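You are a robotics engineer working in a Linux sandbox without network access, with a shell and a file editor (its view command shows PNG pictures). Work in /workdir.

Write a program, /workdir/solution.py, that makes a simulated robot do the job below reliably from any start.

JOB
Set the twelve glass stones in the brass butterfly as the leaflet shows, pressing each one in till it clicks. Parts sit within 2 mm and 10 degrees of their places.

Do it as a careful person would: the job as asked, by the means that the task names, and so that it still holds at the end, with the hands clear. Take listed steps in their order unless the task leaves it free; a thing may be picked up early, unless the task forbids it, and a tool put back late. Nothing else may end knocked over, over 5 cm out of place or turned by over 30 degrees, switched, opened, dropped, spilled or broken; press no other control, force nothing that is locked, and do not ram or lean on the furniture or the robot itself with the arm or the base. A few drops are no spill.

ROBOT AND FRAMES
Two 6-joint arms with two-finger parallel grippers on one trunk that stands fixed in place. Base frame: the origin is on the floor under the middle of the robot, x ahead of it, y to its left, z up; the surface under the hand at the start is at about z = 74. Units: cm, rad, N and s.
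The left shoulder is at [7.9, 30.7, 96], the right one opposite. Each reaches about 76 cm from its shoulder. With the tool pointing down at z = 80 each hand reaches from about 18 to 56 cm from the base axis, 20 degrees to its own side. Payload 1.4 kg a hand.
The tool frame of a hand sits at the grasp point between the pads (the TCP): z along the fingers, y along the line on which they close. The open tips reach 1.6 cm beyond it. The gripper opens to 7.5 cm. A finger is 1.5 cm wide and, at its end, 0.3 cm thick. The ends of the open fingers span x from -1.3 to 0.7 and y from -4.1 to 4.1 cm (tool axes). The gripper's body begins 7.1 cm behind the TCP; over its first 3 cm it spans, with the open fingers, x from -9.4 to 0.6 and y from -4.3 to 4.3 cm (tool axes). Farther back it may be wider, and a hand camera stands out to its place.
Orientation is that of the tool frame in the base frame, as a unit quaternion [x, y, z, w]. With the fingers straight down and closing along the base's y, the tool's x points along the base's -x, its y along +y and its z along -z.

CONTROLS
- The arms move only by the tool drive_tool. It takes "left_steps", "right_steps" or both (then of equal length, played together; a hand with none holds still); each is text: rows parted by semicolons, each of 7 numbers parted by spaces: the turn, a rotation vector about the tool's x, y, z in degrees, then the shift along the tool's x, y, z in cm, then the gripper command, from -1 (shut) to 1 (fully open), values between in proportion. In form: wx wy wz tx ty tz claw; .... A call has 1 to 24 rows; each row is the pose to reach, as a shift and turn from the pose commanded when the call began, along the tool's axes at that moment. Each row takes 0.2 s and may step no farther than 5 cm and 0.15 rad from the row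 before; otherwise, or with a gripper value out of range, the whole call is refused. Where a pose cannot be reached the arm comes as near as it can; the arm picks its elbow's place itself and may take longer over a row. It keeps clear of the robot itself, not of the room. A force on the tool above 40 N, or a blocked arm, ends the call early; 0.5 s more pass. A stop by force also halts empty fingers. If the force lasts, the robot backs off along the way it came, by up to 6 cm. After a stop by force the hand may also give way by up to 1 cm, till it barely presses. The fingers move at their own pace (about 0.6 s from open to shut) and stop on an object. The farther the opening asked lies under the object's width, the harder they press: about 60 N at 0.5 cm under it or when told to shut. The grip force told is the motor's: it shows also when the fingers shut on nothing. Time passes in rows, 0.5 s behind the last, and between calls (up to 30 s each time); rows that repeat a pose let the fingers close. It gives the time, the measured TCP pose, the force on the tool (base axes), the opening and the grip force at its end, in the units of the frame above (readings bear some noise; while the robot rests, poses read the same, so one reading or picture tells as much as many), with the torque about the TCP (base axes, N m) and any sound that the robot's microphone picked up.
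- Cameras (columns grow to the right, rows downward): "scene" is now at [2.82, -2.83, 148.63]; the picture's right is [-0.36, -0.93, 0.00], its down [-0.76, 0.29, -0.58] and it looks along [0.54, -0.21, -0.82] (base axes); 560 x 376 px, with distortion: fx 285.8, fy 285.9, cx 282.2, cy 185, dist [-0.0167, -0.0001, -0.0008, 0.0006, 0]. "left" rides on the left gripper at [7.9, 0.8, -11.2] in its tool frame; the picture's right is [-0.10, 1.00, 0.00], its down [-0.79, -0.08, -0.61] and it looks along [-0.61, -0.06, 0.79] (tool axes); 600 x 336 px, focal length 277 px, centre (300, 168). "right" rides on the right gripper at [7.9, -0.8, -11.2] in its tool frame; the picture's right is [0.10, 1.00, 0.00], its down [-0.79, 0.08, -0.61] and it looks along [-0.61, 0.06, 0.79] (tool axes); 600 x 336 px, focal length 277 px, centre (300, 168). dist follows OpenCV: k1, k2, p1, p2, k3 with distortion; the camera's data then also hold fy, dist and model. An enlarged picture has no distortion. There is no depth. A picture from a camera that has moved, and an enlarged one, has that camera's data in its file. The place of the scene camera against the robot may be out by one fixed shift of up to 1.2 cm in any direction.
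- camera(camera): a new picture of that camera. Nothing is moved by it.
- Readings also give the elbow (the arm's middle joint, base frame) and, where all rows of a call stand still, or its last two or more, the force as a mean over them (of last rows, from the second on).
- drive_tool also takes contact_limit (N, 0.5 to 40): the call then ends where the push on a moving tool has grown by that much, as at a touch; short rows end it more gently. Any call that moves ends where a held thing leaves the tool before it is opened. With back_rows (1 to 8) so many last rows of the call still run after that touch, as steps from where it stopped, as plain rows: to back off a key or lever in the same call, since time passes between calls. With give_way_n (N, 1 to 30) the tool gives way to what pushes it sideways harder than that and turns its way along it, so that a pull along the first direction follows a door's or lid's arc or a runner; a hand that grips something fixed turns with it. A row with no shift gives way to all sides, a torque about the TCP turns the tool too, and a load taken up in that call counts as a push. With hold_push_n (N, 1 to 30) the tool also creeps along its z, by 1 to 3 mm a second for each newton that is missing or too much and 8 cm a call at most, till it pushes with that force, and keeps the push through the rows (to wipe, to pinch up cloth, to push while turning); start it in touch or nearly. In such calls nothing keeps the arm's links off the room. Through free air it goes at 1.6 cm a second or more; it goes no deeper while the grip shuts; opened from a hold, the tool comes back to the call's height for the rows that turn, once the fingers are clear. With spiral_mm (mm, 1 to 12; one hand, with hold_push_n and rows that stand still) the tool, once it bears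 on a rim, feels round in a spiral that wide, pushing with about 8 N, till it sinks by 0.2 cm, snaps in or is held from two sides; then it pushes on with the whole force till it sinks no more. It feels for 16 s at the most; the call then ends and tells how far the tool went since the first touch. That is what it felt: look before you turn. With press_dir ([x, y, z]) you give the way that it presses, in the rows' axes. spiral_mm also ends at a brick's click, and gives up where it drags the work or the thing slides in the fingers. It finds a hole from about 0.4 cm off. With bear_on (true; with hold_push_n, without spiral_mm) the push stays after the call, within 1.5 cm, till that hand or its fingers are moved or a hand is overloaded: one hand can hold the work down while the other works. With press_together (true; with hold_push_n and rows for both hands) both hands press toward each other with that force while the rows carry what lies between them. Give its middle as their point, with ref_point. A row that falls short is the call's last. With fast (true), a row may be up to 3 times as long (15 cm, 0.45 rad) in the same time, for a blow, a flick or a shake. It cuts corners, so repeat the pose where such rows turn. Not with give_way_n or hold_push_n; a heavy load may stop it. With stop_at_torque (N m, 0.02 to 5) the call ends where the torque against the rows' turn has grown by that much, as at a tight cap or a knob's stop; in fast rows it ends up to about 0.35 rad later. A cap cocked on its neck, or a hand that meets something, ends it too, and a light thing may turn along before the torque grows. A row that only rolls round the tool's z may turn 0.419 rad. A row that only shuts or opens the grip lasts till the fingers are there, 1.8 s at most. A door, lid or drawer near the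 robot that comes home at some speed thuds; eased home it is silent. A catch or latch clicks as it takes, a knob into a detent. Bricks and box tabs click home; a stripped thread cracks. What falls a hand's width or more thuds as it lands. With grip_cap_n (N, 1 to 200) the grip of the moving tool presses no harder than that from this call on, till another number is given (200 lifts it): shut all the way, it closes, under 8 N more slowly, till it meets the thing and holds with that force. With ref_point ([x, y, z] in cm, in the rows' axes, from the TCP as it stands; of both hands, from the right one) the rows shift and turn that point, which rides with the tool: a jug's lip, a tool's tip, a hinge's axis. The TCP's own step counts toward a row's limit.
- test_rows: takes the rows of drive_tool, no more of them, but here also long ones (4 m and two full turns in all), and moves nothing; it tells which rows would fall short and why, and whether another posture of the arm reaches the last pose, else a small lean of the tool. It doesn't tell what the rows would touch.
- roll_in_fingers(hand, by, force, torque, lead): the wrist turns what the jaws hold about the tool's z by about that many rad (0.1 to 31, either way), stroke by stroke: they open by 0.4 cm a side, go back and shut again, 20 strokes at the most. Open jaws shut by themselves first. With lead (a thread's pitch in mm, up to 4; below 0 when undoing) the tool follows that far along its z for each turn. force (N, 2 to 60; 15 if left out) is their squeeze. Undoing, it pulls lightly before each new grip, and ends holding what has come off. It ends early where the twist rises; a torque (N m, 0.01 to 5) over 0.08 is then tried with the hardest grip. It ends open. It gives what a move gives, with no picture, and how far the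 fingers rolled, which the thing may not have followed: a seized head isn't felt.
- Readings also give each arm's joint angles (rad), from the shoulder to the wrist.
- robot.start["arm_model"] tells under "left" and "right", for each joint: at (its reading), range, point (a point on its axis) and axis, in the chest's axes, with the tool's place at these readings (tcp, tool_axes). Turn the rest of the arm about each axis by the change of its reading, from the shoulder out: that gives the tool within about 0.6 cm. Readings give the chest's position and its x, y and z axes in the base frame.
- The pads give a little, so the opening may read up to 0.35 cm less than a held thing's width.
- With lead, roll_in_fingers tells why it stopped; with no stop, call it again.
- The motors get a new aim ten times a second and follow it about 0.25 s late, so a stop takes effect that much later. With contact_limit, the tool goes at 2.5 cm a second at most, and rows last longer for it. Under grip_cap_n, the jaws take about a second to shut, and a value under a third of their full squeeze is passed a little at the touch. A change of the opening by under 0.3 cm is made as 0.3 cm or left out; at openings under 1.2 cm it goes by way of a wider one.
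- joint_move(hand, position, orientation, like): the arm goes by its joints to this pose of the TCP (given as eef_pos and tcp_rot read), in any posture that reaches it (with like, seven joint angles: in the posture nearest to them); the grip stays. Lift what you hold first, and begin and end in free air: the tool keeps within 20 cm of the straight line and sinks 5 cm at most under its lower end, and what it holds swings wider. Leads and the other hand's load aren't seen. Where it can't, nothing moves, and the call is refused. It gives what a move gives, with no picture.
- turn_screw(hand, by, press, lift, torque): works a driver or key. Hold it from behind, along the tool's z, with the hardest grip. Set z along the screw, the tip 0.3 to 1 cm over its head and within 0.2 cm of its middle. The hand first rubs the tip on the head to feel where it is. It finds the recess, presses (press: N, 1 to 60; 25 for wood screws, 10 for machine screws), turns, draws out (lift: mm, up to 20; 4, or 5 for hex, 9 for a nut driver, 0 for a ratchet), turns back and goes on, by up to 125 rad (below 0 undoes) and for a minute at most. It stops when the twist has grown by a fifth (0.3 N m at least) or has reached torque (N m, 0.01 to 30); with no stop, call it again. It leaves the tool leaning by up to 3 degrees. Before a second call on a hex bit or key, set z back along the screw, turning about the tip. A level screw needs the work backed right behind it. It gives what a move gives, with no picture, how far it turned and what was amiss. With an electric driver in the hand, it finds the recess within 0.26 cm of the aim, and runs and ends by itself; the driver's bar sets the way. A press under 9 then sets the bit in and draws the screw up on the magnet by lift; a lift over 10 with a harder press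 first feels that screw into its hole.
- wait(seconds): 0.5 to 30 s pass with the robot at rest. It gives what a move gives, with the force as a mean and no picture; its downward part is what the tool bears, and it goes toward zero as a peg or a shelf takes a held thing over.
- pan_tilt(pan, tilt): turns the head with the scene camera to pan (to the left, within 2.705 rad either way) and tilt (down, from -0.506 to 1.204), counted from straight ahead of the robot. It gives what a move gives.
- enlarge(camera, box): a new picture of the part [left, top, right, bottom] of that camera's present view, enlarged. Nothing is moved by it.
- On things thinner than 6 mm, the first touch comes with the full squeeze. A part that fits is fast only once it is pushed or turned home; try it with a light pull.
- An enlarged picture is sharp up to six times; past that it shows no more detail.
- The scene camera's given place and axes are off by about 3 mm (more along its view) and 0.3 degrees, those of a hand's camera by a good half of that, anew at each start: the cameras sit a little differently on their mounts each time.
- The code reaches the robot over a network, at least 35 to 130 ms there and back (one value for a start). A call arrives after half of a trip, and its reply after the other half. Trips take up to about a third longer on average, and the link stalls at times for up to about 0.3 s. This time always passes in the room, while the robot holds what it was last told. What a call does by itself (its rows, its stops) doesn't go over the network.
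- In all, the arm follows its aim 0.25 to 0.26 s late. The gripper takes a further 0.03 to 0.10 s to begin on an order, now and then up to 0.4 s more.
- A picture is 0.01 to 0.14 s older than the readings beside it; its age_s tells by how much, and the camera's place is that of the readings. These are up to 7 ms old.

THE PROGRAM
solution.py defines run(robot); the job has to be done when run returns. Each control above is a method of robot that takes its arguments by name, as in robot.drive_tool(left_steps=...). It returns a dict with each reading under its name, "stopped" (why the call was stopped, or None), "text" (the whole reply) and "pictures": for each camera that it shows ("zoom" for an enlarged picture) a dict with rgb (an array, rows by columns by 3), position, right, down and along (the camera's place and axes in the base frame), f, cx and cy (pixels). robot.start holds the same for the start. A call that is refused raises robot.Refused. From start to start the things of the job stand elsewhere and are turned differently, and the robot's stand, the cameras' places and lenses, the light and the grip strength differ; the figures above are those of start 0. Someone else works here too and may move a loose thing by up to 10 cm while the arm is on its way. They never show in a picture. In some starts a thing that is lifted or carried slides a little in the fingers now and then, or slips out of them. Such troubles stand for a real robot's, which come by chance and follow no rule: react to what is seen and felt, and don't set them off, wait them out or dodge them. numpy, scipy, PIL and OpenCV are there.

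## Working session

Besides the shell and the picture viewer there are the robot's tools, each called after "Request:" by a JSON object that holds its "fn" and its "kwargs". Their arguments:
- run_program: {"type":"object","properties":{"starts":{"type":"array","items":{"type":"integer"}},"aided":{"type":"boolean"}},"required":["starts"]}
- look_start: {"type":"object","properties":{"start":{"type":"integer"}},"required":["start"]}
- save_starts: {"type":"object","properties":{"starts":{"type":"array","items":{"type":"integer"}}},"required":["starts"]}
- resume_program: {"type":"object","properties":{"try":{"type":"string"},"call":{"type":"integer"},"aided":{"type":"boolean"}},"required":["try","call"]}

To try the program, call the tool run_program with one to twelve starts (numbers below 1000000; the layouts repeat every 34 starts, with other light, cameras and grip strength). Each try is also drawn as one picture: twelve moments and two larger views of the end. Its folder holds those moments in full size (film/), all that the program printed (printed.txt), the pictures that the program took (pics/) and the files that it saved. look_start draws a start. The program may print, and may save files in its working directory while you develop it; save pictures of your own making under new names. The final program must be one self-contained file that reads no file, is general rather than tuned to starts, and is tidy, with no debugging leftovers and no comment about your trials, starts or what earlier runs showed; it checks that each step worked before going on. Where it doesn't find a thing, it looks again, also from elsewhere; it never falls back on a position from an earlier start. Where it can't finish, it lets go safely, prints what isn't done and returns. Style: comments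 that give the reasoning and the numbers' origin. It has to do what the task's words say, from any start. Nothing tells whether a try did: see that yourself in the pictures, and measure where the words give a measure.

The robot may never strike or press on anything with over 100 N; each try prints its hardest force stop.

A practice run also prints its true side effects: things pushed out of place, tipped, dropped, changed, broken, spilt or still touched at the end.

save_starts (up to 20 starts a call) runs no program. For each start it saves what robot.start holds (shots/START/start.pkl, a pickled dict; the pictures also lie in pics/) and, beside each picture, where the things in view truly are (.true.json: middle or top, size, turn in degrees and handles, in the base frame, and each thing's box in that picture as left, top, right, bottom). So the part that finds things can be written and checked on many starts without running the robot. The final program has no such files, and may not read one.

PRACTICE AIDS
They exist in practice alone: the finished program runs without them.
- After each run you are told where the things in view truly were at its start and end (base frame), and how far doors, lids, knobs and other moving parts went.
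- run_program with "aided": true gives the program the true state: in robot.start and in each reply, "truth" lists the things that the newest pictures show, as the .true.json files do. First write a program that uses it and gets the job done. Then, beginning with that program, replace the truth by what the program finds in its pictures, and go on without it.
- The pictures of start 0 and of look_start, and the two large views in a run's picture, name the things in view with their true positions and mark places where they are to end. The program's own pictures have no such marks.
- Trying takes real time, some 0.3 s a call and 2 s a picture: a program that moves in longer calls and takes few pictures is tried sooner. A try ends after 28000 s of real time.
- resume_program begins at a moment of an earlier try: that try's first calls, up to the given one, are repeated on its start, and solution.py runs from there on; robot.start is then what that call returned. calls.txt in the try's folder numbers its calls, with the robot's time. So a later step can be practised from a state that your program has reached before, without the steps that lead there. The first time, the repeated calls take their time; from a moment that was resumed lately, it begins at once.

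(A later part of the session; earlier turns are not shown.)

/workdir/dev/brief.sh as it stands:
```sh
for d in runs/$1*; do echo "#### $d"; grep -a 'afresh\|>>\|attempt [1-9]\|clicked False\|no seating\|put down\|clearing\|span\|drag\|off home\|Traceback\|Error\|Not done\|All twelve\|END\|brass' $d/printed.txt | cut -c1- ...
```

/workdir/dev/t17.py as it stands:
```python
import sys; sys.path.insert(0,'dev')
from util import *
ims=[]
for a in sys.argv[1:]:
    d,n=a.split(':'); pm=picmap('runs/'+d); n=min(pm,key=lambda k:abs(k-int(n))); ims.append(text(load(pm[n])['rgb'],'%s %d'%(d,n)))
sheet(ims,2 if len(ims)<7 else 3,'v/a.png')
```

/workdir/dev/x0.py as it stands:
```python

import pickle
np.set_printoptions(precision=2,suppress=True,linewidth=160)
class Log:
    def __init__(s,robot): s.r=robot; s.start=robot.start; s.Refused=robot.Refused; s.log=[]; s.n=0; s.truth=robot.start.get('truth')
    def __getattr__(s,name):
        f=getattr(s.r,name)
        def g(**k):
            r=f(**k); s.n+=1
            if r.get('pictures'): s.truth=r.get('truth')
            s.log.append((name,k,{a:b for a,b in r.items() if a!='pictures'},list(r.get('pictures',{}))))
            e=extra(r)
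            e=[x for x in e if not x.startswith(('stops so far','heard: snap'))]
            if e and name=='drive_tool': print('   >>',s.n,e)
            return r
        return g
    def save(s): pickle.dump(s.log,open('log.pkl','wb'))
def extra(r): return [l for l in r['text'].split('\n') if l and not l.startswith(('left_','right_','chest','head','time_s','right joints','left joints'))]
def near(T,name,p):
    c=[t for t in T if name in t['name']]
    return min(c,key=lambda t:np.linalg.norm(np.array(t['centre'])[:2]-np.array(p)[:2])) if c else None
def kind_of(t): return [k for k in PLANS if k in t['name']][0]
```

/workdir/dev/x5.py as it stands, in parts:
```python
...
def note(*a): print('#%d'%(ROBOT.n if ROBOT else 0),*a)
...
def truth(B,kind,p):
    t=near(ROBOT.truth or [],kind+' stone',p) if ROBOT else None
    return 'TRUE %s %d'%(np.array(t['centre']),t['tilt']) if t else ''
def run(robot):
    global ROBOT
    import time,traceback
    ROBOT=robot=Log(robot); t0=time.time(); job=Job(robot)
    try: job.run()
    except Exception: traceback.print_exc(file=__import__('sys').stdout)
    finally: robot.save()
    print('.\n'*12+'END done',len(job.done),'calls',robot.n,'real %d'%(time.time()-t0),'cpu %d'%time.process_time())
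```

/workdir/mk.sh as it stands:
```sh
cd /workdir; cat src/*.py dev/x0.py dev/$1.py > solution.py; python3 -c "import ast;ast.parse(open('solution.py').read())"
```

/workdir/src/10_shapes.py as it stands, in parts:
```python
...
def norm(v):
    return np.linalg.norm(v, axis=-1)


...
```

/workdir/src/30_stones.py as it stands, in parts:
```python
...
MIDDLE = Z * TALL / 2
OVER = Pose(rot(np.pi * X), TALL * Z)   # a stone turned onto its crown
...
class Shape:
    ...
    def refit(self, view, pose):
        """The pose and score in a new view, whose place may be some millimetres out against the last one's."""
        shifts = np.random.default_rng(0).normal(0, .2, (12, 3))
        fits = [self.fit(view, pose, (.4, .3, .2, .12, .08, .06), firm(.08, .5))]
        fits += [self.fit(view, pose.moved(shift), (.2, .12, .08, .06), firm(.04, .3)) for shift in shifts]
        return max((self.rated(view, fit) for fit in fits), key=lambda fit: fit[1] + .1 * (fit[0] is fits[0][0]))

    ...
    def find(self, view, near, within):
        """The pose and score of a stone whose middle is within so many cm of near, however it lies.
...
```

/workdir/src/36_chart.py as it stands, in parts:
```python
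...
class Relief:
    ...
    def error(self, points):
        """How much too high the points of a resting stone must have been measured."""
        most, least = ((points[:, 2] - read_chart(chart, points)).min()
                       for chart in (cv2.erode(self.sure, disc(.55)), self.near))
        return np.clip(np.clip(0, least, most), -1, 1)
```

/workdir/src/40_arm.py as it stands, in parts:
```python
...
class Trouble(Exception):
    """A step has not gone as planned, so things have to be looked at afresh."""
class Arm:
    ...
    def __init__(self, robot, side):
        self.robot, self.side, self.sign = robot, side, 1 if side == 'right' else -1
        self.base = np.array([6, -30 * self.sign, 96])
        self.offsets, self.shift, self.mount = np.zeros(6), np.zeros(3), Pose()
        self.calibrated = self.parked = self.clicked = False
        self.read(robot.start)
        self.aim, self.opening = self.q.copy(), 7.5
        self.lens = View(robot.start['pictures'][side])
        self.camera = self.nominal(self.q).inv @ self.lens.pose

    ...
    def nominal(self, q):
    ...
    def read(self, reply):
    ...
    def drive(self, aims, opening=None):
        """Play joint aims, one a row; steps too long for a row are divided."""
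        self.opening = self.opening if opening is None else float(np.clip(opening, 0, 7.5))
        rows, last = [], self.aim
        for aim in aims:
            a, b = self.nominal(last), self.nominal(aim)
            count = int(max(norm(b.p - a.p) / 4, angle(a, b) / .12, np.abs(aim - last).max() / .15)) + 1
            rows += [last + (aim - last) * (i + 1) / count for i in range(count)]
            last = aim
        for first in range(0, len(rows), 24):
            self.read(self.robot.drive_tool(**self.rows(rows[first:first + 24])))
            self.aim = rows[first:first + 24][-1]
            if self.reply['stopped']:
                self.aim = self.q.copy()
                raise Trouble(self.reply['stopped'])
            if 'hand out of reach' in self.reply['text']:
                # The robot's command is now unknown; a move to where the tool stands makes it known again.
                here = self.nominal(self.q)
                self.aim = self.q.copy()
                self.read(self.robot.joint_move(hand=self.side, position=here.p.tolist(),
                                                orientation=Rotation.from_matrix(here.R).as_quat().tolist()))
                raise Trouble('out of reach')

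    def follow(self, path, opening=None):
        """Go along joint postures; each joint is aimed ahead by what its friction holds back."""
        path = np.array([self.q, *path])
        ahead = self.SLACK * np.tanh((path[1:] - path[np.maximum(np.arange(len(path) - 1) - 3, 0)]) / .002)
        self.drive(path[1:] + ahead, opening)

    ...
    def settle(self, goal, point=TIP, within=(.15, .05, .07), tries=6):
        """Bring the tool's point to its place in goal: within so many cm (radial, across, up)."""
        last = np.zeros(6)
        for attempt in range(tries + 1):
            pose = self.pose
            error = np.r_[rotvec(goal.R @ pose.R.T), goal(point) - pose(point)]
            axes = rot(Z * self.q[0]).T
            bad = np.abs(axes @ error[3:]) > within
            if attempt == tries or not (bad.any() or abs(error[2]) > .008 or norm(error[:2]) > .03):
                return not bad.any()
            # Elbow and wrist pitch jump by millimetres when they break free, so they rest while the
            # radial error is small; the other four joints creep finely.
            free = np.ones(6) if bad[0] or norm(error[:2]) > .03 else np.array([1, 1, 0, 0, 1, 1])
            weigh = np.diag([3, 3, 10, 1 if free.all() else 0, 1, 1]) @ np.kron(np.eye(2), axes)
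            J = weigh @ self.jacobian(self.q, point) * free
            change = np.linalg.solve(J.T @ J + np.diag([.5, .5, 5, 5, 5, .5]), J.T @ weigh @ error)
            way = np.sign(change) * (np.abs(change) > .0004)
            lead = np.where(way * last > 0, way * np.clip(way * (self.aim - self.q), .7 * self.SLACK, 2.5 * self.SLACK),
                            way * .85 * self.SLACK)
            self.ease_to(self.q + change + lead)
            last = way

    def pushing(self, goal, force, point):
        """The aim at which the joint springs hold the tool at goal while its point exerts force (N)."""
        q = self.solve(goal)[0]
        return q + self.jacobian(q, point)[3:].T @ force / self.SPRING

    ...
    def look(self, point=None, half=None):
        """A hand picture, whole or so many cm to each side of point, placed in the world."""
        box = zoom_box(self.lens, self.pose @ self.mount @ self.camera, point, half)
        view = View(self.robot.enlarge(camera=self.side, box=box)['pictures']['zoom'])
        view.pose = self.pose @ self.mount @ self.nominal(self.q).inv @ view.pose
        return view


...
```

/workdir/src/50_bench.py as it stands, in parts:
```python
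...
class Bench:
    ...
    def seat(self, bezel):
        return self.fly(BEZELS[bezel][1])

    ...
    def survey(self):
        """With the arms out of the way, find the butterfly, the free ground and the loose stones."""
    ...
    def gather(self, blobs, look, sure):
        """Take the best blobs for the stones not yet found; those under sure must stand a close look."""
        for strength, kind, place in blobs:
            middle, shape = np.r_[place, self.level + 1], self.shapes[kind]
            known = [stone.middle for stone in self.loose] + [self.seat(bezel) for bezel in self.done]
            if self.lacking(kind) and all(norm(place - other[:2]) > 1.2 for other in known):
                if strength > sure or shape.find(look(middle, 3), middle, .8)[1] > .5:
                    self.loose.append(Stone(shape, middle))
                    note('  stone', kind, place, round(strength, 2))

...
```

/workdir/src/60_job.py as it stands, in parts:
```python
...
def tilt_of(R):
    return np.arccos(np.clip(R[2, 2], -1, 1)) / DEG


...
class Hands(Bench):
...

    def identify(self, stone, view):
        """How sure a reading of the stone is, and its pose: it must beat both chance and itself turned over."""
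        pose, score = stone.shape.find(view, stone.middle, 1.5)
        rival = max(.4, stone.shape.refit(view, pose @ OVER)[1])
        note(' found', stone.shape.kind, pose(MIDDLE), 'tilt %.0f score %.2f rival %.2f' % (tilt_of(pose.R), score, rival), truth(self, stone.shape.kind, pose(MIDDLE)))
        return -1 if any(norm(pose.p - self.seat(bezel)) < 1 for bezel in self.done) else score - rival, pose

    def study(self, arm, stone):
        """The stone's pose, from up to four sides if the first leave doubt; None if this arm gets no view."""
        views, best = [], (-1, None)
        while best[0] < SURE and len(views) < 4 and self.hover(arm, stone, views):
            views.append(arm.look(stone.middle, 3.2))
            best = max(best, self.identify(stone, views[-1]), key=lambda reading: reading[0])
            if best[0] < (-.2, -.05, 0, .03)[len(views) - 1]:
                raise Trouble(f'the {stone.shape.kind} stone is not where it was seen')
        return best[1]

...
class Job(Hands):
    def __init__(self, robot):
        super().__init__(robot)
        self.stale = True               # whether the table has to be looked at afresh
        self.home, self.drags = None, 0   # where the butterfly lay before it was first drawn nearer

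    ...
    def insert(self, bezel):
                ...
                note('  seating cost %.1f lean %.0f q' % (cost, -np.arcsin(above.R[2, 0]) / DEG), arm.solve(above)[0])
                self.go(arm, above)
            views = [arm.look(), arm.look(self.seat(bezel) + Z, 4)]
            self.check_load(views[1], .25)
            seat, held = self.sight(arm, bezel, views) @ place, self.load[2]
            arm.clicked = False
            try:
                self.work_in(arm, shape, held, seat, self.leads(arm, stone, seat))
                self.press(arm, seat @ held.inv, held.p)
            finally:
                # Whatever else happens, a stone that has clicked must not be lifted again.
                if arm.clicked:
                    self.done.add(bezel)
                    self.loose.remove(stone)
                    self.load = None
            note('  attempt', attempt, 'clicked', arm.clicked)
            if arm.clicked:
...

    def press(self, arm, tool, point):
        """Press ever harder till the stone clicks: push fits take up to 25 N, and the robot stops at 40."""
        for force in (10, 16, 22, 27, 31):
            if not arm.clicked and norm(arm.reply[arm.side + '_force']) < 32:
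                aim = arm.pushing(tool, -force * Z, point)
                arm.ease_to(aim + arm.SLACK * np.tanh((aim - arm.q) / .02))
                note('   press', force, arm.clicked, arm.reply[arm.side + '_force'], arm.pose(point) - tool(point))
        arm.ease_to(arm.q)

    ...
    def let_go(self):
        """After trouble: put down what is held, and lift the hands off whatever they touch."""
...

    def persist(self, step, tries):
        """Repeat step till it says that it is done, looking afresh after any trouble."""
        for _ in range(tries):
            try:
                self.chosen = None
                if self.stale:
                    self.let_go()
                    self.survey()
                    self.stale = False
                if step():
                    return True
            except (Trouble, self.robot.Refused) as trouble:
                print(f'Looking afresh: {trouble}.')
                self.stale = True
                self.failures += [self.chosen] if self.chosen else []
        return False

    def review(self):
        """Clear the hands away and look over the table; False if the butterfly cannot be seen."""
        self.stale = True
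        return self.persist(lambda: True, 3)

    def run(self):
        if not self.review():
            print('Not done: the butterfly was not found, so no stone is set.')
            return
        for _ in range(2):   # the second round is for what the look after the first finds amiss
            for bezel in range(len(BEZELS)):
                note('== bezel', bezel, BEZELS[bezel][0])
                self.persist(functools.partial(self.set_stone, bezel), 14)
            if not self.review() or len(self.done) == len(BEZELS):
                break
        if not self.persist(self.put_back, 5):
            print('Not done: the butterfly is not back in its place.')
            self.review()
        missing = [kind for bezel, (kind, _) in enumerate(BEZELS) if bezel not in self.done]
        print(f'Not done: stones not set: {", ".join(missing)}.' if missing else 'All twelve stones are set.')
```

View /workdir/v/a.png

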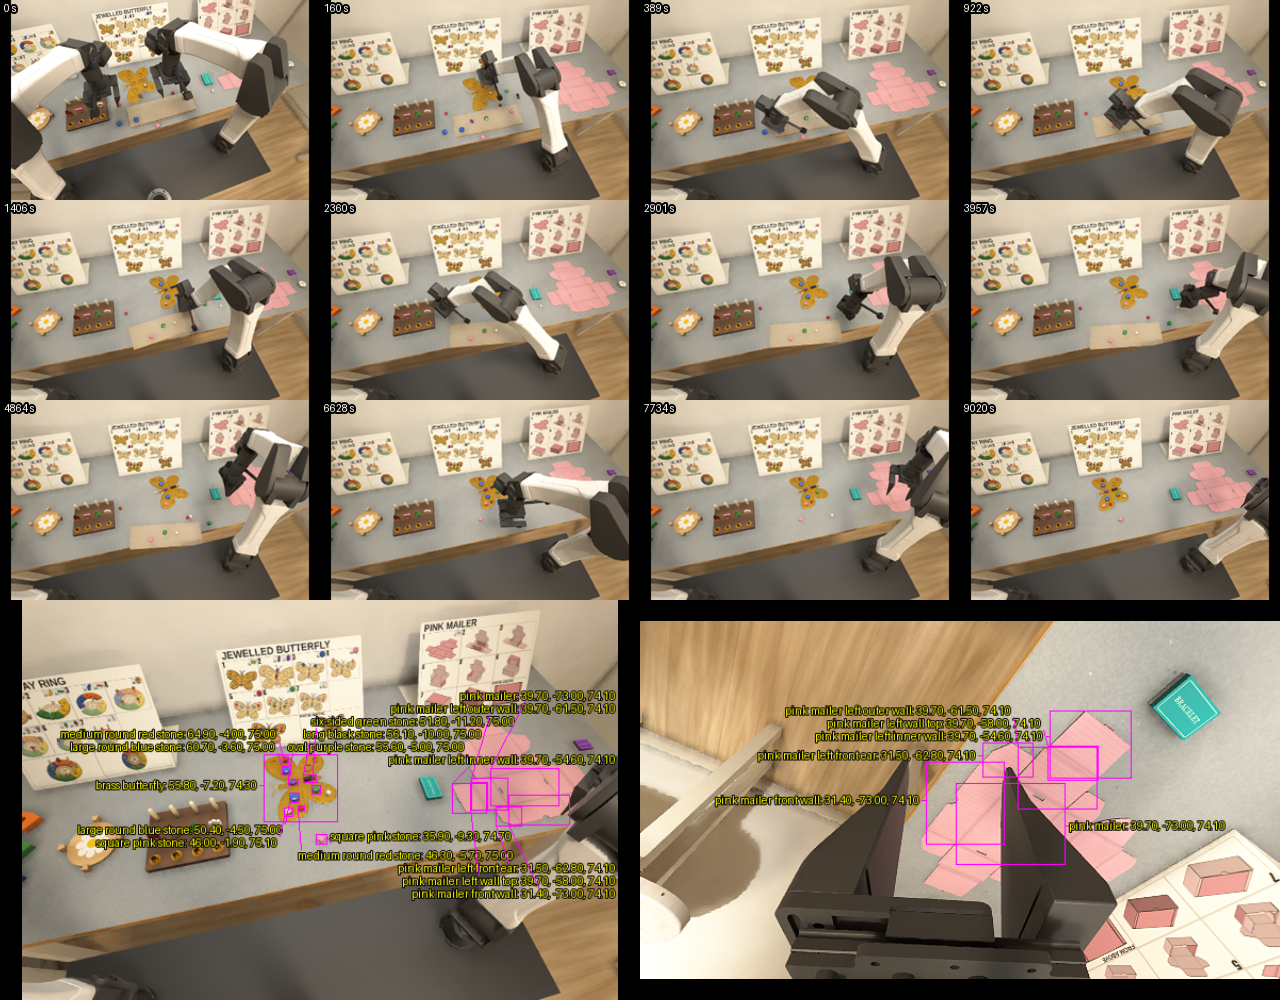

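Request:
{"fn": "resume_program", "kwargs": {"try": "017_start19", "call": 469, "aided": true}}

```text
start 19: the program ran to its end; ended at 757 s after 15 calls; force stops 0; side effects: fly stone5 is still touched; picture: runs/018_start19/film.png
truly, at the start (base frame, cm): brass butterfly middle [55.3, -4.3, 74.3], turned 7.0 degrees; oval purple stone middle [45.2, -3.9, 75.4], turned -91.0 degrees; long black stone middle [53.4, -22.1, 74.7], turned 104.0 degrees; large round blue stone middle [32.9, 10.3, 74.7], turned -172.0 degrees; large round blue stone middle [32.0, 1.4, 75.5], turned -6.0 degrees; square pink stone middle [25.9, -8.4, 74.7], turned 110.0 degrees; square pink stone middle [36.6, -26.9, 75.5], turned -67.0 degrees; medium round red stone middle [43.5, 8.6, 74.7], turned 30.0 degrees; medium round red stone middle [42.1, -22.2, 74.7], turned -60.0 degrees; six-sided green stone middle [59.3, -15.5, 74.7], turned -116.0 degrees; six-sided green stone middle [50.9, -28.8, 74.7], turned 109.0 degrees; small round white stone middle [36.5, -44.3, 74.7], turned -63.0 degrees; small round white stone middle [51.4, -8.4, 75.0], turned 130.0 degrees; brass candle holder middle [38.7, 17.5, 75.6], turned -90.0 degrees; daisy figure middle [44.7, 17.5, 77.1], turned -90.0 degrees; beige bead board middle [34.7, -13.0, 74.4], turned -90.0 degrees
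truly, at the end (base frame, cm): brass butterfly middle [54.8, -18.7, 74.3], turned 10.0 degrees; oval purple stone middle [54.4, -16.6, 75.0], turned 10.0 degrees; long black stone middle [55.3, -21.5, 75.0], turned -170.0 degrees; large round blue stone middle [59.4, -14.7, 75.0], turned 145.0 degrees; large round blue stone middle [49.1, -16.5, 75.0], turned -35.0 degrees; square pink stone middle [48.5, -11.2, 80.5], turned 100.0 degrees; square pink stone middle [44.6, -14.3, 75.1], turned -81.0 degrees; medium round red stone middle [43.5, 8.6, 74.7], turned 30.0 degrees; medium round red stone middle [42.1, -22.2, 74.7], turned -60.0 degrees; six-sided green stone middle [35.8, -12.2, 75.5], turned -89.0 degrees; six-sided green stone middle [39.6, -36.2, 74.7], turned 110.0 degrees; small round white stone middle [35.3, -18.2, 75.5], turned -150.0 degrees; beige bead board middle [34.9, -12.9, 74.4], turned -90.0 degrees; cream candle middle [50.7, 17.5, 77.9], turned -90.0 degrees; daisy figure middle [44.7, 17.5, 77.1], turned -90.0 degrees; brass candle holder middle [38.7, 17.5, 75.6], turned -90.0 degrees
truly, parts that move: pink mailer left inner wall turns from 90 (shut) to 0 (open) degrees: -0 at the start, -0 to -0 on the way, -0 at the end; pink mailer left wall top turns from 90 (shut) to 0 (open) degrees: -0 at the start, -0 to -0 on the way, -0 at the end; pink mailer left outer wall turns from 90 (shut) to 0 (open) degrees: -0 at the start, -0 to -0 on the way, -0 at the end
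time_s: 735.2
left_eef_pos: [17.64, 54.85, 98.19]
left_tcp_rot: [-0.52, 0.854, 0.001, -0.001]
left_force: [0.3, 0.3, 0.8]
left_wrist_torque: [0.0, -0.01, 0.01]
left_grip_width: 7.49
left_finger_force: 0.0
left_joint angles: [-1.124, 0.175, 0.0, 1.628, 1.339, 1.574, -0.031]
left_elbow: [8.8, 35.91, 122.0]
right_eef_pos: [63.06, -11.27, 76.87]
right_tcp_rot: [-0.077, 0.942, 0.036, 0.326]
right_force: [-7.6, -3.5, 1.7]
right_wrist_torque: [0.09, 0.04, -0.02]
right_grip_width: 1.7
right_finger_force: 57.9
right_joint angles: [0.332, 1.091, 0.0, 1.119, 0.269, 1.658, 0.138]
right_elbow: [30.0, -21.7
[63.06, -11.27, 76.87] [-7.6, -3.5, 1.7]
after jm time_s: 736.1
left_eef_pos: [17.63, 54.86, 98.19]
left_tcp_rot: [-0.52, 0.854, 0.001, -0.001]
left_force: [-1.0, -0.8, -0.8]
left_wrist_torque: [-0.01, 0.02, -0.01]
left_grip_width: 7.49
left_finger_force: 0.0
left_joint angles: [-1.126, 0.175, 0.0, 1.628, 1.339, 1.574, -0.031]
left_elbow: [8.8, 35. [ 0.05 -0.01  0.17] [-2.7, -1.0, 0.6] 0.8999999999999773 1.7
up [-0.32 -0.09 -0.83] [ 0.   2.6  1.1 -0.3  0.   0. ]
True [-0.05 -0.03 -0.06] [ 0.3 -1.5  0.2 -0.1 -0.2  0.4]
back [-0.13 -0.09 -0.24] [-0.6  1.7 -0.5  0.8  1.1 -0.9]
False [-0.03 -0.16 -0.07]
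```

```bash
cd /workdir; grep -an '>>\|== bezel\|clicked\|put down' runs/017_start19/printed.txt | sed -n '24,120p' | cut -c1-170; grep -an ' 48[0-9][0-9]\.[0-9] s\| 66[0-9][0-9]\.[0-9] s' runs/017_start19/calls.txt | sed -n '1p;$p'
```

```text
682:#2104 == bezel 8 green
865:#2586 == bezel 9 green
1049:#3140 == bezel 10 white
1234:#3623 == bezel 11 white
1420:#4095 == bezel 0 black
1421:#4095 == bezel 1 purple
1422:#4095 == bezel 2 blue
1423:#4095 == bezel 3 blue
1424:#4095 == bezel 4 pink
1425:#4095 == bezel 5 pink
1525:#4610   put down at [40.    4.   73.38] lean -20 tilt 1 cost 1.8
1532:#4669   put down at [38.   -6.   73.38] lean 28 tilt 1 cost 0.4
1538:   >> 4695 ['heard: thud, thud']
1584:#4949 == bezel 6 red
1705:   >> 5354 ["right hand out of reach, approached as far as the arm can: row 1 (row 1: the arm would meet the robot's body; short by 0.4 cm and 0.017 rad)"]
1723:#5405   attempt 0 clicked True
1724:#5408 == bezel 7 red
1731:#5431   put down at [38.    6.   73.37] lean 20 tilt 0 cost 0.5
1742:#5467   attempt 0 clicked True
1743:#5470 == bezel 8 green
1754:#5502   attempt 0 clicked True
1755:#5505 == bezel 9 green
1823:#6306 == bezel 10 white
1833:#6339   put down at [34.   -2.   73.57] lean -36 tilt 28 cost 2.3
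1844:#6375   attempt 0 clicked True
1845:#6378 == bezel 11 white
4080:4080 4806.1 s drive_tool
5722:5722 6696.9 s drive_tool
```

```bash
cd /workdir && sed -n '1505,1545p' runs/017_start19/printed.txt | grep -av '  stone '| cut -c1-170; sed -n '1690,1712p' runs/017_start19/printed.txt | grep -av '  stone '| cut -c1-170;  sed -n '1755,1790p' runs/017_start19/printed.txt | cut -c1-170; python3 dev/t17.py 017_start19:4600 017_start19:4608 017_start19:4660 017_start19:4668 017_start19:4682 017_start19:4690
```

```text
#4520  found pink [24.94 -2.21 74.47] tilt 0 score 0.89 rival 0.41 TRUE [24.5 -2.8 75.5] 0
#4521   grasp cost 4.2 lean 40 q [ 0.8   0.33  2.55 -0.28  0.46 -0.59] width 2.5
#4526   again [ 0.05 -0.11 -0.04] tilt 0 score 0.91 colour 0.84
#4534   width 0.00 [-1.59 -0.88  0.27]
Looking afresh: the fingers did not take the pink stone squarely.
#4541 butterfly 0.72 951 [ 55.58 -18.44  73.08] 9.816923243697593
#4596  found pink [23.71 -1.77 74.33] tilt 0 score 0.86 rival 0.53 TRUE [23.4 -2.3 75.5] 0
#4597   grasp cost 6.8 lean -20 q [-0.84  0.73  1.81  0.65 -0.35 -1.29] width 1.8
#4600   again [ 0.24  0.09 -0.04] tilt 7 score 0.78 colour 1.00
#4607   width 1.70 [-0.11  0.02 -0.04]
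#4609   held [ 0.16 -0.01  0.05] rot [-0.  0. -0.] score 1.35
#4609   no seating inf
#4610   put down at [40.    4.   73.38] lean -20 tilt 1 cost 1.8
#4652  found pink [40.07  3.73 73.65] tilt 1 score 1.32 rival 0.64 TRUE [39.6  3.2 74.7] 0
#4653   grasp cost 0.6 lean 36 q [ 0.84  0.7   1.88 -0.01 -0.24  0.38] width 1.8
#4658   again [ 0.3  -0.24  0.01] tilt 0 score 0.80 colour 0.80
#4666   width 1.70 [-1.35 -0.81 -0.36]
#4668   held [-0.01  0.05 -0.05] rot [-1. -0. -3.] score 1.18
#4668   no seating inf
#4669   put down at [38.   -6.   73.38] lean 28 tilt 1 cost 0.4
#4678  found pink [35.44 -6.67 73.61] tilt 1 score 1.14 rival 0.79 TRUE [34.9 -7.1 74.7] 0
#4679   grasp cost 0.5 lean 36 q [ 0.64  0.43  2.41 -0.32  0.08 -0.08] width 1.8
#4684   again [ 0.06  0.02 -0.03] tilt 0 score 0.68 colour 0.79
#4692   width 0.00 [-2.07 -1.22 -0.59]
Looking afresh: the fingers did not take the pink stone squarely.
   >> 4695 ['heard: thud, thud']
#4699 butterfly 0.72 950 [ 55.58 -18.44  73.08] 9.817627965086011
#4753  found pink [35.55 -6.39 73.62] tilt 1 score 1.00 rival 0.69 TRUE [35.  -6.9 74.7] 0
#5309  found red [ 33.05 -25.31  73.57] tilt 1 score 1.39 rival 0.93 TRUE [ 32.7 -25.8  74.7] 0
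#5310   grasp cost 1.3 lean -4 q [ 0.35  0.35  2.44  0.35 -0.05 -1.81] width 1.8
#5316   again [-0.22 -0.24 -0.04] tilt 1 score 1.30 colour 0.95
#5324   width 0.00 [-2.08 -0.79  0.33]
Looking afresh: the fingers did not take the red stone squarely.
#5331 butterfly 0.72 951 [ 55.58 -18.44  73.08] 9.817362665522516
#5347  found red [ 32.56 -25.92  73.59] tilt 1 score 1.37 rival 0.94 TRUE [ 32.2 -26.4  74.7] 0
#5348   grasp cost 1.9 lean 44 q [-0.09  0.25  2.89 -0.64  0.47 -0.51] width 1.8
#5353   again [-0.04  0.07 -0.05] tilt 1 score 1.00 colour 0.96
   >> 5354 ["right hand out of reach, approached as far as the arm can: row 1 (row 1: the arm would meet the robot's body; short by 0.4 cm and 0.017 rad)"]
Looking afresh: it found no way there; nothing moved.
#5361 butterfly 0.72 949 [ 55.58 -18.44  73.08] 9.81751126862649
#5505 == bezel 9 green
#5530   stone white [49.33 14.83] 0.28
Looking afresh: no green stone is to be seen.
#5555 butterfly 0.7 901 [ 55.56 -18.46  73.08] 10.009568741185062
#5565   stone pink [36.5  -8.83] 0.97
#5565   stone white [ 35.33 -26.33] 0.82
#5589   stone white [49.33 14.83] 0.25
Looking afresh: no green stone is to be seen.
#5614 butterfly 0.7 901 [ 55.56 -18.46  73.08] 10.009340837798458
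#5624   stone pink [36.5  -8.83] 0.97
#5624   stone white [ 35.33 -26.33] 0.82
#5649   stone white [49.33 15.  ] 0.23
Looking afresh: no green stone is to be seen.
#5674 butterfly 0.7 898 [ 55.55 -18.46  73.08] 10.009996187606795
#5684   stone pink [36.5  -8.83] 0.97
#5684   stone white [ 35.33 -26.33] 0.82
#5709   stone white [49.5  15.17] 0.28
Looking afresh: no green stone is to be seen.
#5734 butterfly 0.7 898 [ 55.55 -18.46  73.08] 10.012855331412297
#5744   stone pink [36.5  -8.83] 0.97
#5744   stone white [ 35.33 -26.33] 0.82
#5753   stone white [31.17 15.  ] 0.23
Looking afresh: no green stone is to be seen.
#5787 butterfly 0.7 901 [ 55.56 -18.46  73.08] 10.009344006371453
#5797   stone pink [36.5  -8.83] 0.97
#5797   stone white [ 35.33 -26.33] 0.82
#5802   stone white [31.67 -1.83] 0.22
Looking afresh: no green stone is to be seen.
#5837 butterfly 0.7 901 [ 55.56 -18.46  73.08] 10.009578522311946
#5847   stone pink [36.5  -8.83] 0.97
#5847   stone white [ 35.33 -26.33] 0.82
#5872   stone white [49.33 15.  ] 0.28
Looking afresh: no green stone is to be seen.
#5897 butterfly 0.7 902 [ 55.56 -18.46  73.08] 10.009289143179904
#5907   stone pink [36.5  -8.83] 0.97
#5907   stone white [ 35.33 -26.33] 0.82
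```

View /workdir/v/a.png

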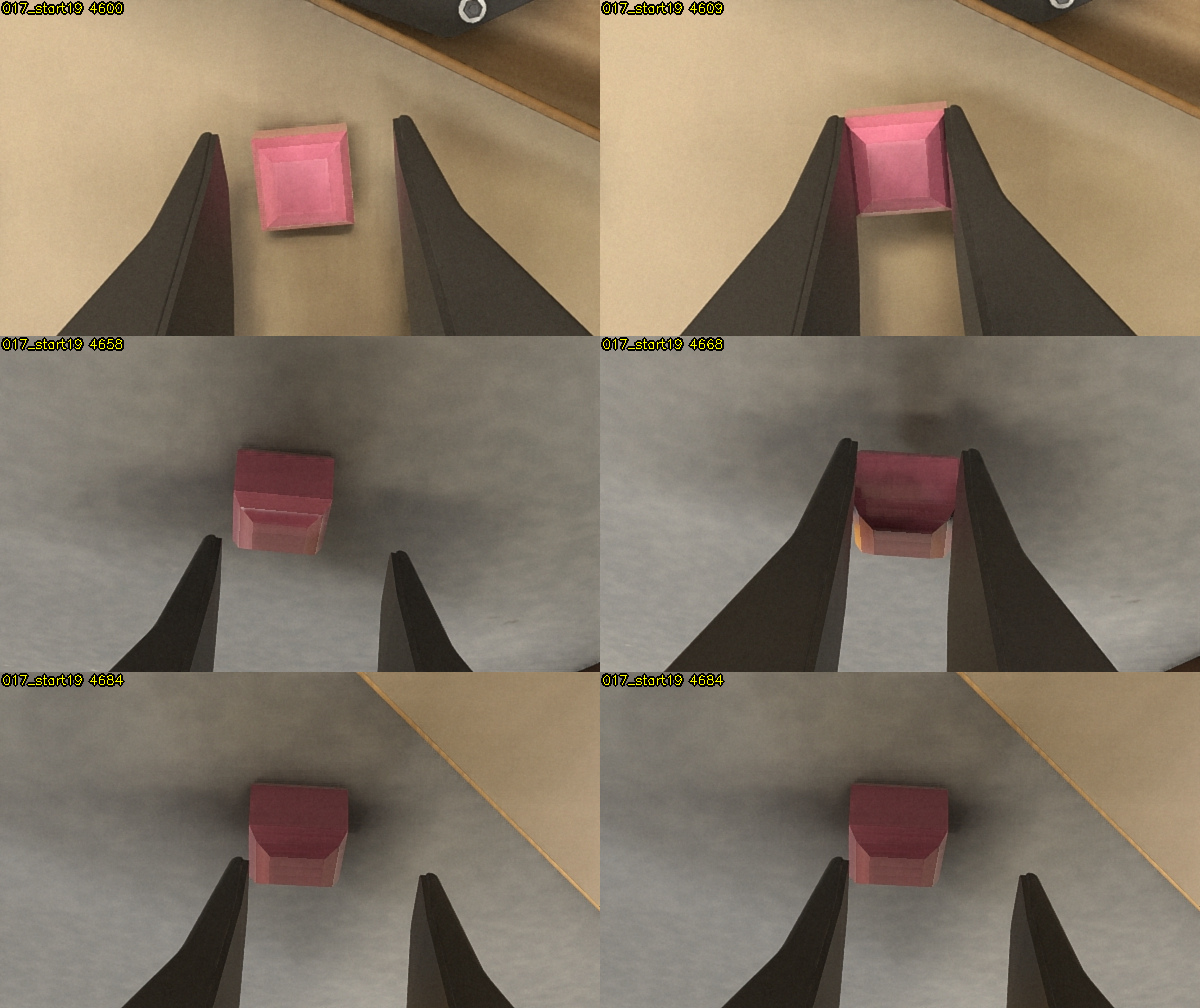

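```bash
cd /workdir && python3 - <<'E'
def rep(a,b):
    global s
    assert s.count(a)==1,(s.count(a),a)
    s=s.replace(a,b)
p='src/40_arm.py'; s=open(p).read()
a=s.index("            if self.reply['stopped']:"); b=s.index('    def follow(')
s=s[:a]+'''            if self.reply['stopped'] or 'hand out of reach' in self.reply['text']:
                self.aim, self.lost = self.q.copy(), True
                raise Trouble(self.reply['stopped'] or 'the hand fell short of its way')

    def regain(self):
        """Rows count from the robot's last command, which a stop changes; a move to where the tool stands fixes it."""
        here, self.aim = self.nominal(self.q), self.q.copy()
        try:
            self.read(self.robot.joint_move(hand=self.side, position=here.p.tolist(),
                                            orientation=Rotation.from_matrix(here.R).as_quat().tolist(),
                                            like=self.reply[self.side + '_joint angles']))
            self.lost = False
        except self.robot.Refused:
            pass   # too near the robot's body: it is tried again before the next move

'''+s[b:]
rep('''        rows, last = [], self.aim
''','''        if self.lost:
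            self.regain()
        rows, last = [], self.aim
''')
rep("self.calibrated = self.parked = self.clicked = False","self.calibrated = self.parked = self.clicked = self.lost = False")
rep('''                return not bad.any()
''','''                break
''')
rep('''            last = way

''','''            last = way
        if norm(error[3:]) > .8:   # far more than friction explains: the hand is caught, or the command unknown
            self.lost = True
            raise Trouble('the hand does not get to its place')

''')
open(p,'w').write(s)

p='src/30_stones.py'; s=open(p).read()
s+='''
    def identify(self, view, near, within):
        """How sure the best reading is, and its pose: it has to beat both chance and itself turned over.

        Chance does better for white, whose colour is also that of the table, of paper and of the candles.
        """
        pose, score = self.find(view, near, within)
        rival = max(.65 if self.kind == 'white' else .4, self.refit(view, pose @ OVER)[1])
        note(' found', self.kind, pose(MIDDLE), 'tilt %.0f score %.2f rival %.2f' % (tilt_of(pose.R), score, rival), truth(self, self.kind, pose(MIDDLE)))
        return score - rival, pose
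'''
open(p,'w').write(s)
p='src/50_bench.py'; s=open(p).read()
rep("shape.find(look(middle, 3), middle, .8)[1] > .5","shape.identify(look(middle, 3), middle, .8)[0] > .05")
open(p,'w').write(s)

p='src/60_job.py'; s=open(p).read()
a=s.index('    def identify('); b=s.index('    def study(')
s=s[:a]+'''    def identify(self, stone, view):
        """The certainty and pose of a loose stone; one that is already set must not pass for it."""
        certainty, pose = stone.shape.identify(view, stone.middle, 1.5)
        return -1 if any(norm(pose.p - self.seat(bezel)) < 1 for bezel in self.done) else certainty, pose

'''+s[b:]
rep("self.press(arm, seat @ held.inv, held.p)","self.press(arm, seat @ held.inv, held.p, stone.attempts)")
rep('''    def press(self, arm, tool, point):
        """Press ever harder till the stone clicks: push fits take up to 25 N, and the robot stops at 40."""
        for force in (10, 16, 22, 27, 31):''','''    def press(self, arm, tool, point, attempts):
        """Press ever harder till the stone clicks: push fits take up to 25 N, and the robot stops at 40.

        A stone that withstands 22 N most likely sits on the rim, so more is used only after two fresh starts.
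        """
        for force in (10, 16, 22, 27, 31)[:3 + (attempts - 1) // 2]:''')
a=s.index('    def persist('); b=s.index('    def review(')
s=s[:a]+'''    def persist(self, step, patience):
        """Repeat step till it says that it is done, looking afresh after each of so many troubles."""
        troubles = 0
        for _ in range(patience + 10):   # ten are for stones that are turned over or moved out of the way
            try:
                self.chosen = None
                if self.stale:
                    self.let_go()
                    self.survey()
                    self.stale = False
                if step():
                    return True
            except (Trouble, self.robot.Refused) as trouble:
                print(f'Looking afresh: {trouble}.')
                self.stale, troubles, self.troubles = True, troubles + 1, self.troubles + 1
                self.failures += [self.chosen] if self.chosen else []
                if troubles == patience:
                    break
                if troubles == 4:   # so many in a row may lie with what the arms have learnt
                    for arm in self.arms:
                        arm.calibrated = False
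        return False

'''+s[b:]
rep('''                self.persist(functools.partial(self.set_stone, bezel), 14)
''','''                if bezel not in self.done and self.troubles < 40:   # beyond that, going on only risks harm
                    self.persist(functools.partial(self.set_stone, bezel), 8)
''')
rep('''        self.stale = True               # whether the table has to be looked at afresh
''','''        self.stale, self.troubles = True, 0   # whether the table has to be looked at afresh, and how often so far
''')
rep("self.persist(self.put_back, 5)","self.persist(self.put_back, 4)")
open(p,'w').write(s)
p='dev/x0.py'; s=open(p).read()
rep("            r=f(**k); s.n+=1\n","            if s.n>1700: raise RuntimeError('dev guard')\n            r=f(**k); s.n+=1\n")
open(p,'w').write(s)
p='dev/x5.py'; s=open(p).read()
rep("""print('.\\n'*12+'END""","""print(('.'*60+'\\n')*0+'.\\n'*60+'END""")
open(p,'w').write(s)
E
sh mk.sh x5; python3 dev/t17.py 017_start19:371 017_start19:375 017_start19:425 017_start19:447; for d in 017_start3 017_start27 017_start5; do sh dev/brief.sh $d; done
```

```text
#### runs/017_start3
#41   no seating inf
#42   put down at [ 46.   -36.    74.09] lean 52 tilt 37 cost 5.3
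#113  clearing pink
#125   put down at [ 46.   -32.    73.82] lean 8 tilt 0 cost 0.7
#220  clearing red
#234   put down at [ 46.   -32.    73.89] lean 8 tilt 6 cost 0.7
Looking afresh: the red stone is not where it was seen.
#391   no seating inf
#392   put down at [ 46.  -32.   74.2] lean -36 tilt 25 cost 2.4
#493 off home None
All twelve stones are set.
END done 12 calls 493 real 795 cpu 94
#### runs/017_start27
#16 span 64.8 -> 61.1 [-1.  0.  0.] turn -15 ['green', 'black', 'white']
#41   put down at [40.   -6.   74.77] lean 24 tilt 1 cost 0.7
#66   put down at [ 40.   -26.    74.51] lean -36 tilt 103 cost 5.6
#92   put down at [40.    0.   74.95] lean -32 tilt 15 cost 3.4
#100  drag by green right cost 0.9
#125 span 62.2 -> 60.6 [-1. -2.  0.] turn 0 []
#139   no seating inf
#140   put down at [ 42.   -10.    75.12] lean -24 tilt 11 cost 6.4
#148 span 62.2 -> 60.6 [-1. -2.  0.] turn 0 []
#177   no seating inf
#178   put down at [40.   10.   74.77] lean 36 tilt 1 cost 1.0
#185 span 62.2 -> 60.6 [-1. -2.  0.] turn 0 []
#201   no seating inf
#202   put down at [40.   10.   74.77] lean 24 tilt 0 cost 0.4
#210 span 62.2 -> 60.6 [-1. -2.  0.] turn 0 []
#228   no seating inf
#229   put down at [40.   10.   74.77] lean 20 tilt 0 cost 0.3
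#236 span 62.2 -> 60.6 [-1. -2.  0.] turn 0 []
#250   no seating inf
#251   put down at [40.   10.   74.78] lean 28 tilt 1 cost 0.4
#258 span 62.2 -> 60.6 [-1. -2.  0.] turn 0 []
#271   no seating inf
#272   put down at [40.   10.   74.77] lean 20 tilt 0 cost 0.3
#279 span 62.2 -> 60.6 [-1. -2.  0.] turn 0 []
#296   no seating inf
#297   put down at [40.   10.   74.77] lean 20 tilt 0 cost 0.3
#304 span 62.2 -> 60.6 [-1. -2.  0.] turn 0 []
#304  clearing red
#324   put down at [38.   16.   74.99] lean -36 tilt 98 cost 6.3
#331 span 62.2 -> 60.6 [-1. -2.  0.] turn 0 []
#331  clearing white
#349   put down at [ 48.   -20.    73.97] lean 20 tilt 2 cost 1.3
#355 span 62.2 -> 60.6 [-1. -2.  0.] turn 0 []
#385 span 62.4 -> 60.7 [-1. -2.  0.] turn 0 []
#415 span 62.4 -> 60.7 [-1. -2.  0.] turn 0 []
#445 span 62.0 -> 60.5 [-1. -2.  0.] turn 0 []
#483 span 62.1 -> 60.8 [-1. -1.  0.] turn 0 []
#500   no seating inf
#501   put down at [40.    2.   74.78] lean 16 tilt 1 cost 1.8
#508 span 62.1 -> 60.8 [-1. -1.  0.] turn 0 []
#539 span 62.4 -> 58.9 [-1. -7.  0.] turn 0 []
#539  drag by green right cost 0.9
#585   no seating inf
#586   put down at [38.    6.   74.78] lean 16 tilt 1 cost 1.2
   >> 628 ['stopped in row 4 (right hand): the arm was blocked; the commanded pose is now the measured one']
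Looking afresh: stopped in row 4 (right hand): the arm was blocked; the commanded pose is now the measured one.
#629   put down at [ 42.   -22.    73.98] lean 36 tilt 1 cost 1.5
   >> 667 ['stopped in row 2 (right hand): the held thing left the tool; the commanded pose is now the measured one']
Looking afresh: stopped in row 2 (right hand): the held thing left the tool; the commanded pose is now the measured one.
#696   no seating inf
#697   put down at [ 40.   -30.    73.98] lean 36 tilt 1 cost 1.6
#756   no seating inf
#757   put down at [40.   10.   75.03] lean -32 tilt 4 cost 1.5
#812   no seating inf
#813   put down at [40.    2.   74.95] lean -36 tilt 93 cost 6.1
#835   no seating inf
#836   put down at [40.    2.   75.59] lean 52 tilt 11 cost 1.9
#963   no seating inf
#964   put down at [40.    8.   74.78] lean 16 tilt 2 cost 0.7
#1048 off home [-1.6  -3.76 -0.  ]
#1048  drag by green right cost 0.9
#1076 off home [-0.48 -2.12 -0.  ]
All twelve stones are set.
END done 12 calls 1076 real 1575 cpu 208
#### runs/017_start5
#15 span 61.9 -> 56.9 [-4. -3.  0.] turn 15 ['red', 'blue']
#38   put down at [36.   -4.   75.24] lean 8 tilt 2 cost 0.4
#57   put down at [ 46.   -30.    74.42] lean 20 tilt 0 cost 0.8
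#64  drag by green right cost 0.9
#102   no seating inf
#103   put down at [ 48.   -22.    74.45] lean 32 tilt 1 cost 1.0
Looking afresh: the purple stone is no longer where it was seen.
Looking afresh: the fingers did not take the blue stone squarely.
Looking afresh: the fingers did not take the blue stone squarely.
#375   no seating inf
#376   put down at [ 36.   -10.    75.94] lean 52 tilt 92 cost 3.8
#636 off home [-3.27 -2.7  -0.  ]
#636  drag by green right cost 0.9
#668 off home [-1.98 -1.17 -0.  ]
All twelve stones are set.
END done 12 calls 668 real 1018 cpu 123
```

View /workdir/v/a.png

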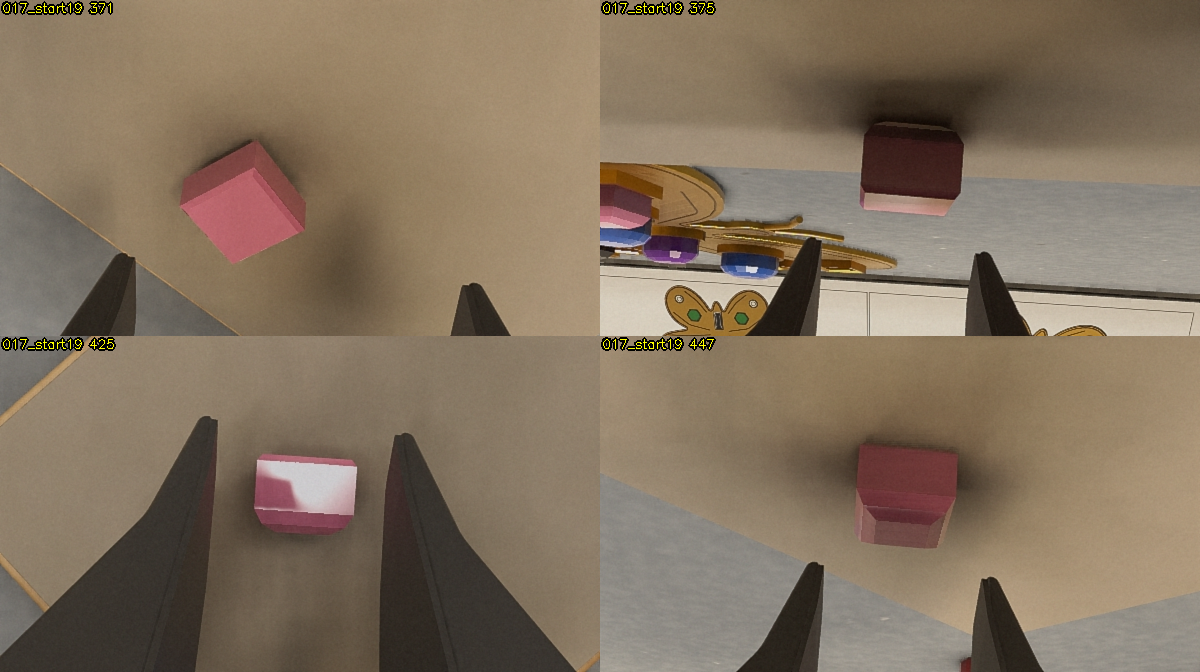

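```bash
cd /workdir && awk -F'#' '{split($2,a," "); n=a[1]+0; if (n>0) c=n; if ((c>124 && c<232) || (c>355 && c<385)|| (c>483 && c<502)|| (c>565 && c<740)) print}' runs/017_start27/printed.txt | grep -av '  stone \|butterfly 0\|span' | cut -c1-140
```

```text
#128  found black [ 40.3  -25.33  74.06] tilt 90 score 0.79 rival 0.40 TRUE [ 40.7 -25.6  74.6] 90
#129   grasp cost 8.0 lean 48 q [-0.16  0.53  2.31 -0.01  0.81 -1.16] width 3.4
#132   again [ 0.01  0.01 -0.07] tilt 91 score 0.71 colour 0.83
#137   width 3.28 [0.1  0.07 0.02]
#139   held [ 0.09 -0.01 -0.17] rot [0. 7. 0.] score 0.81
#139   no seating inf
#140   put down at [ 42.   -10.    75.12] lean -24 tilt 11 cost 6.4
#160 calibrated left 5 [-0.4  0.2  0.3  2.7  1.4 -4.7] [ 1.07  0.53 -0.46] [ 0.15  0.13 -0.04] 1.8
#163  found black [ 42.42 -10.67  75.02] tilt 1 score 1.20 rival 0.57 TRUE [ 42.5 -10.8  75.5] 0
#164   grasp cost 1.9 lean 36 q [-0.83  0.87  1.51  0.09 -0.16  0.26] width 3.4
#167   again [-0.09  0.18 -0.  ] tilt 1 score 0.92 colour 0.96
#175   width 3.28 [-0.13  0.27 -0.29]
#177   held [ 0.04 -0.03  0.  ] rot [ 1.  1. -0.] score 1.19
#177   no seating inf
#178   put down at [40.   10.   74.77] lean 36 tilt 1 cost 1.0
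#189  found black [40.05 10.01 74.97] tilt 0 score 1.07 rival 0.63 TRUE [40.3  9.5 75.5] 0
#190   grasp cost 0.5 lean 24 q [-0.63  0.7   1.73  0.71  0.39 -1.61] width 1.3
#194   again [-0.06  0.18 -0.22] tilt 3 score 0.81 colour 0.99
#199   width 1.20 [ 0.09 -0.01 -0.04]
#201   held [ 0.14  0.   -0.51] rot [0. 0. 0.] score 1.76
#201   no seating inf
#202   put down at [40.   10.   74.77] lean 24 tilt 0 cost 0.4
#214  found black [40.21  9.94 74.88] tilt 1 score 0.69 rival 0.40 TRUE [40.4  9.4 75.5] 0
#215   grasp cost 0.1 lean 20 q [-0.55  0.57  1.99  0.18 -0.02  0.06] width 1.3
#218   again [-0.01 -0.02  0.03] tilt 1 score 0.68 colour 0.93
#226   width 1.20 [-0.07 -0.01 -0.03]
#228   held [ 0.12 -0.01 -0.25] rot [ 0. -0.  0.] score 1.72
#228   no seating inf
#229   put down at [40.   10.   74.77] lean 20 tilt 0 cost 0.3
#362  found black [39.88  9.7  74.89] tilt 2 score 0.70 rival 0.48 TRUE [40.1  9.3 75.5] 0
#363   grasp cost 0.1 lean 20 q [-0.56  0.56  1.99  0.18 -0.01  0.04] width 1.3
#366   again [0.   0.03 0.02] tilt 0 score 0.67 colour 0.90
#370   width 1.20 [ 0.04  0.03 -0.03]
#372   held [ 0.11 -0.02 -0.17] rot [ 1. -0. -0.] score 1.66
#372   seating cost 0.2 lean 20 q [-0.48  1.08  0.99  0.68  0.11 -0.27]
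#377   held [0. 0. 0.] rot [0. 0. 0.] score 1.18
#377   sight 1107 [ 0.05  0.22 -0.01] [ 0.  -0.2  0.2]
#381    press 10 True [5.0, -2.9, 13.5] [-0.33  0.05 -0.15]
#382   attempt 0 clicked True
#486  found pink [ 53.53 -12.4   74.26] tilt 1 score 1.04 rival 0.73 TRUE [ 53.8 -12.4  74.7] 0
#487   grasp cost 5.4 lean 16 q [ 0.34  1.03  1.14  0.7   0.02 -0.03] width 1.8
#490   again [ 0.   -0.02 -0.05] tilt 2 score 1.00 colour 1.00
#498   width 1.68 [-0.16 -0.16 -0.13]
#500   held [-0.01  0.01  0.06] rot [-1.  1. -0.] score 1.34
#500   no seating inf
#501   put down at [40.    2.   74.78] lean 16 tilt 1 cost 1.8
#575  found pink [35.52 25.21 74.31] tilt 1 score 1.14 rival 0.78 TRUE [36.  24.8 74.7] 0
#576   grasp cost 5.5 lean 16 q [-0.19  0.35  2.36  0.12  0.1  -0.38] width 1.8
#579   again [-0.04  0.08 -0.01] tilt 2 score 1.07 colour 0.98
#583   width 1.68 [ 0.1  -0.04  0.02]
#585   held [-0.09 -0.01  0.03] rot [ 0.  1. -0.] score 1.94
#585   no seating inf
#586   put down at [38.    6.   74.78] lean 16 tilt 1 cost 1.2
#599  found pink [37.88  5.83 75.1 ] tilt 2 score 0.97 rival 0.54 TRUE [38.2  5.6 75.5] 0
#600   grasp cost 0.7 lean 36 q [ 0.81  0.68  1.89 -0.05  0.1  -0.13] width 1.8
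#603   again [ 0.13 -0.05 -0.09] tilt 1 score 0.66 colour 0.91
#611   width 1.68 [ 0.05  0.01 -0.01]
#613   held [-0.   -0.   -0.05] rot [-0.  0.  0.] score 1.00
#613   seating cost 0.5 lean 37 q [ 0.41  1.13  0.99  0.43 -0.26  0.36]
#617   held [0. 0. 0.] rot [0. 0. 0.] score 0.70
#617   sight 377 [ 0.04 -0.04  0.07] [-0.  -0.2 -0.1]
#624    press 10 False [0.0, -0.7, 13.7] [-0.09 -0.03  0.05]
#625    press 16 False [0.7, 1.4, 17.2] [-0.5  -0.15 -0.48]
#626    press 22 False [0.3, 0.3, 23.7] [-0.8  -0.39 -0.84]
#627    press 27 False [-1.4, 0.2, 25.9] [-1.11 -0.47 -1.55]
   >> 628 ['stopped in row 4 (right hand): the arm was blocked; the commanded pose is now the measured one']
Looking afresh: stopped in row 4 (right hand): the arm was blocked; the commanded pose is now the measured one.
#629   put down at [ 42.   -22.    73.98] lean 36 tilt 1 cost 1.5
#652  found pink [ 39.65 -22.56  74.24] tilt 1 score 1.21 rival 0.83 TRUE [ 40.2 -22.8  74.7] 0
#653   grasp cost 0.7 lean 36 q [ 0.2   0.38  2.51 -0.37  0.04 -0.05] width 1.8
#658   again [ 0.06 -0.11 -0.09] tilt 1 score 1.00 colour 0.93
#666   width 1.68 [-1.51 -0.48 -0.25]
   >> 667 ['stopped in row 2 (right hand): the held thing left the tool; the commanded pose is now the measured one']
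Looking afresh: stopped in row 2 (right hand): the held thing left the tool; the commanded pose is now the measured one.
#686  found pink [ 39.78 -22.72  74.24] tilt 1 score 1.04 rival 0.75 TRUE [ 40.3 -23.   74.7] 0
#687   grasp cost 1.3 lean 36 q [ 0.39  0.64  1.94  0.67 -0.6   1.73] width 1.8
#691   again [ 0.21 -0.24 -0.15] tilt 0 score 0.91 colour 0.88
#694   width 1.68 [ 0.13  0.05 -0.04]
#696   held [ 0.08  0.01 -0.2 ] rot [-0.  1. -0.] score 1.15
#696   no seating inf
#697   put down at [ 40.   -30.    73.98] lean 36 tilt 1 cost 1.6
#709  found pink [ 40.25 -29.86  74.27] tilt 1 score 1.23 rival 0.90 TRUE [ 40.8 -30.1  74.7] 0
#710   grasp cost 0.7 lean 36 q [-0.01  0.38  2.51 -0.37  0.03 -0.03] width 1.8
#713   again [ 0.04  0.02 -0.17] tilt 1 score 0.67 colour 0.76
#716   width 1.68 [ 0.14 -0.02  0.12]
#718   held [-0.02 -0.   -0.07] rot [-0.  0.  0.] score 0.98
#718   seating cost 0.5 lean 37 q [ 0.41  1.12  1.    0.42 -0.26  0.37]
#723   held [0. 0. 0.] rot [0. 0. 0.] score 0.64
#723   sight 368 [0.01 0.06 0.03] [-0.1 -0.2  0.1]
#730    press 10 False [-0.9, 0.0, 11.5] [-0.35 -0.15 -0.18]
#731    press 16 True [-1.1, -0.1, 17.8] [-0.59 -0.26 -0.53]
#732   attempt 0 clicked True
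#735 == bezel 6 red
```

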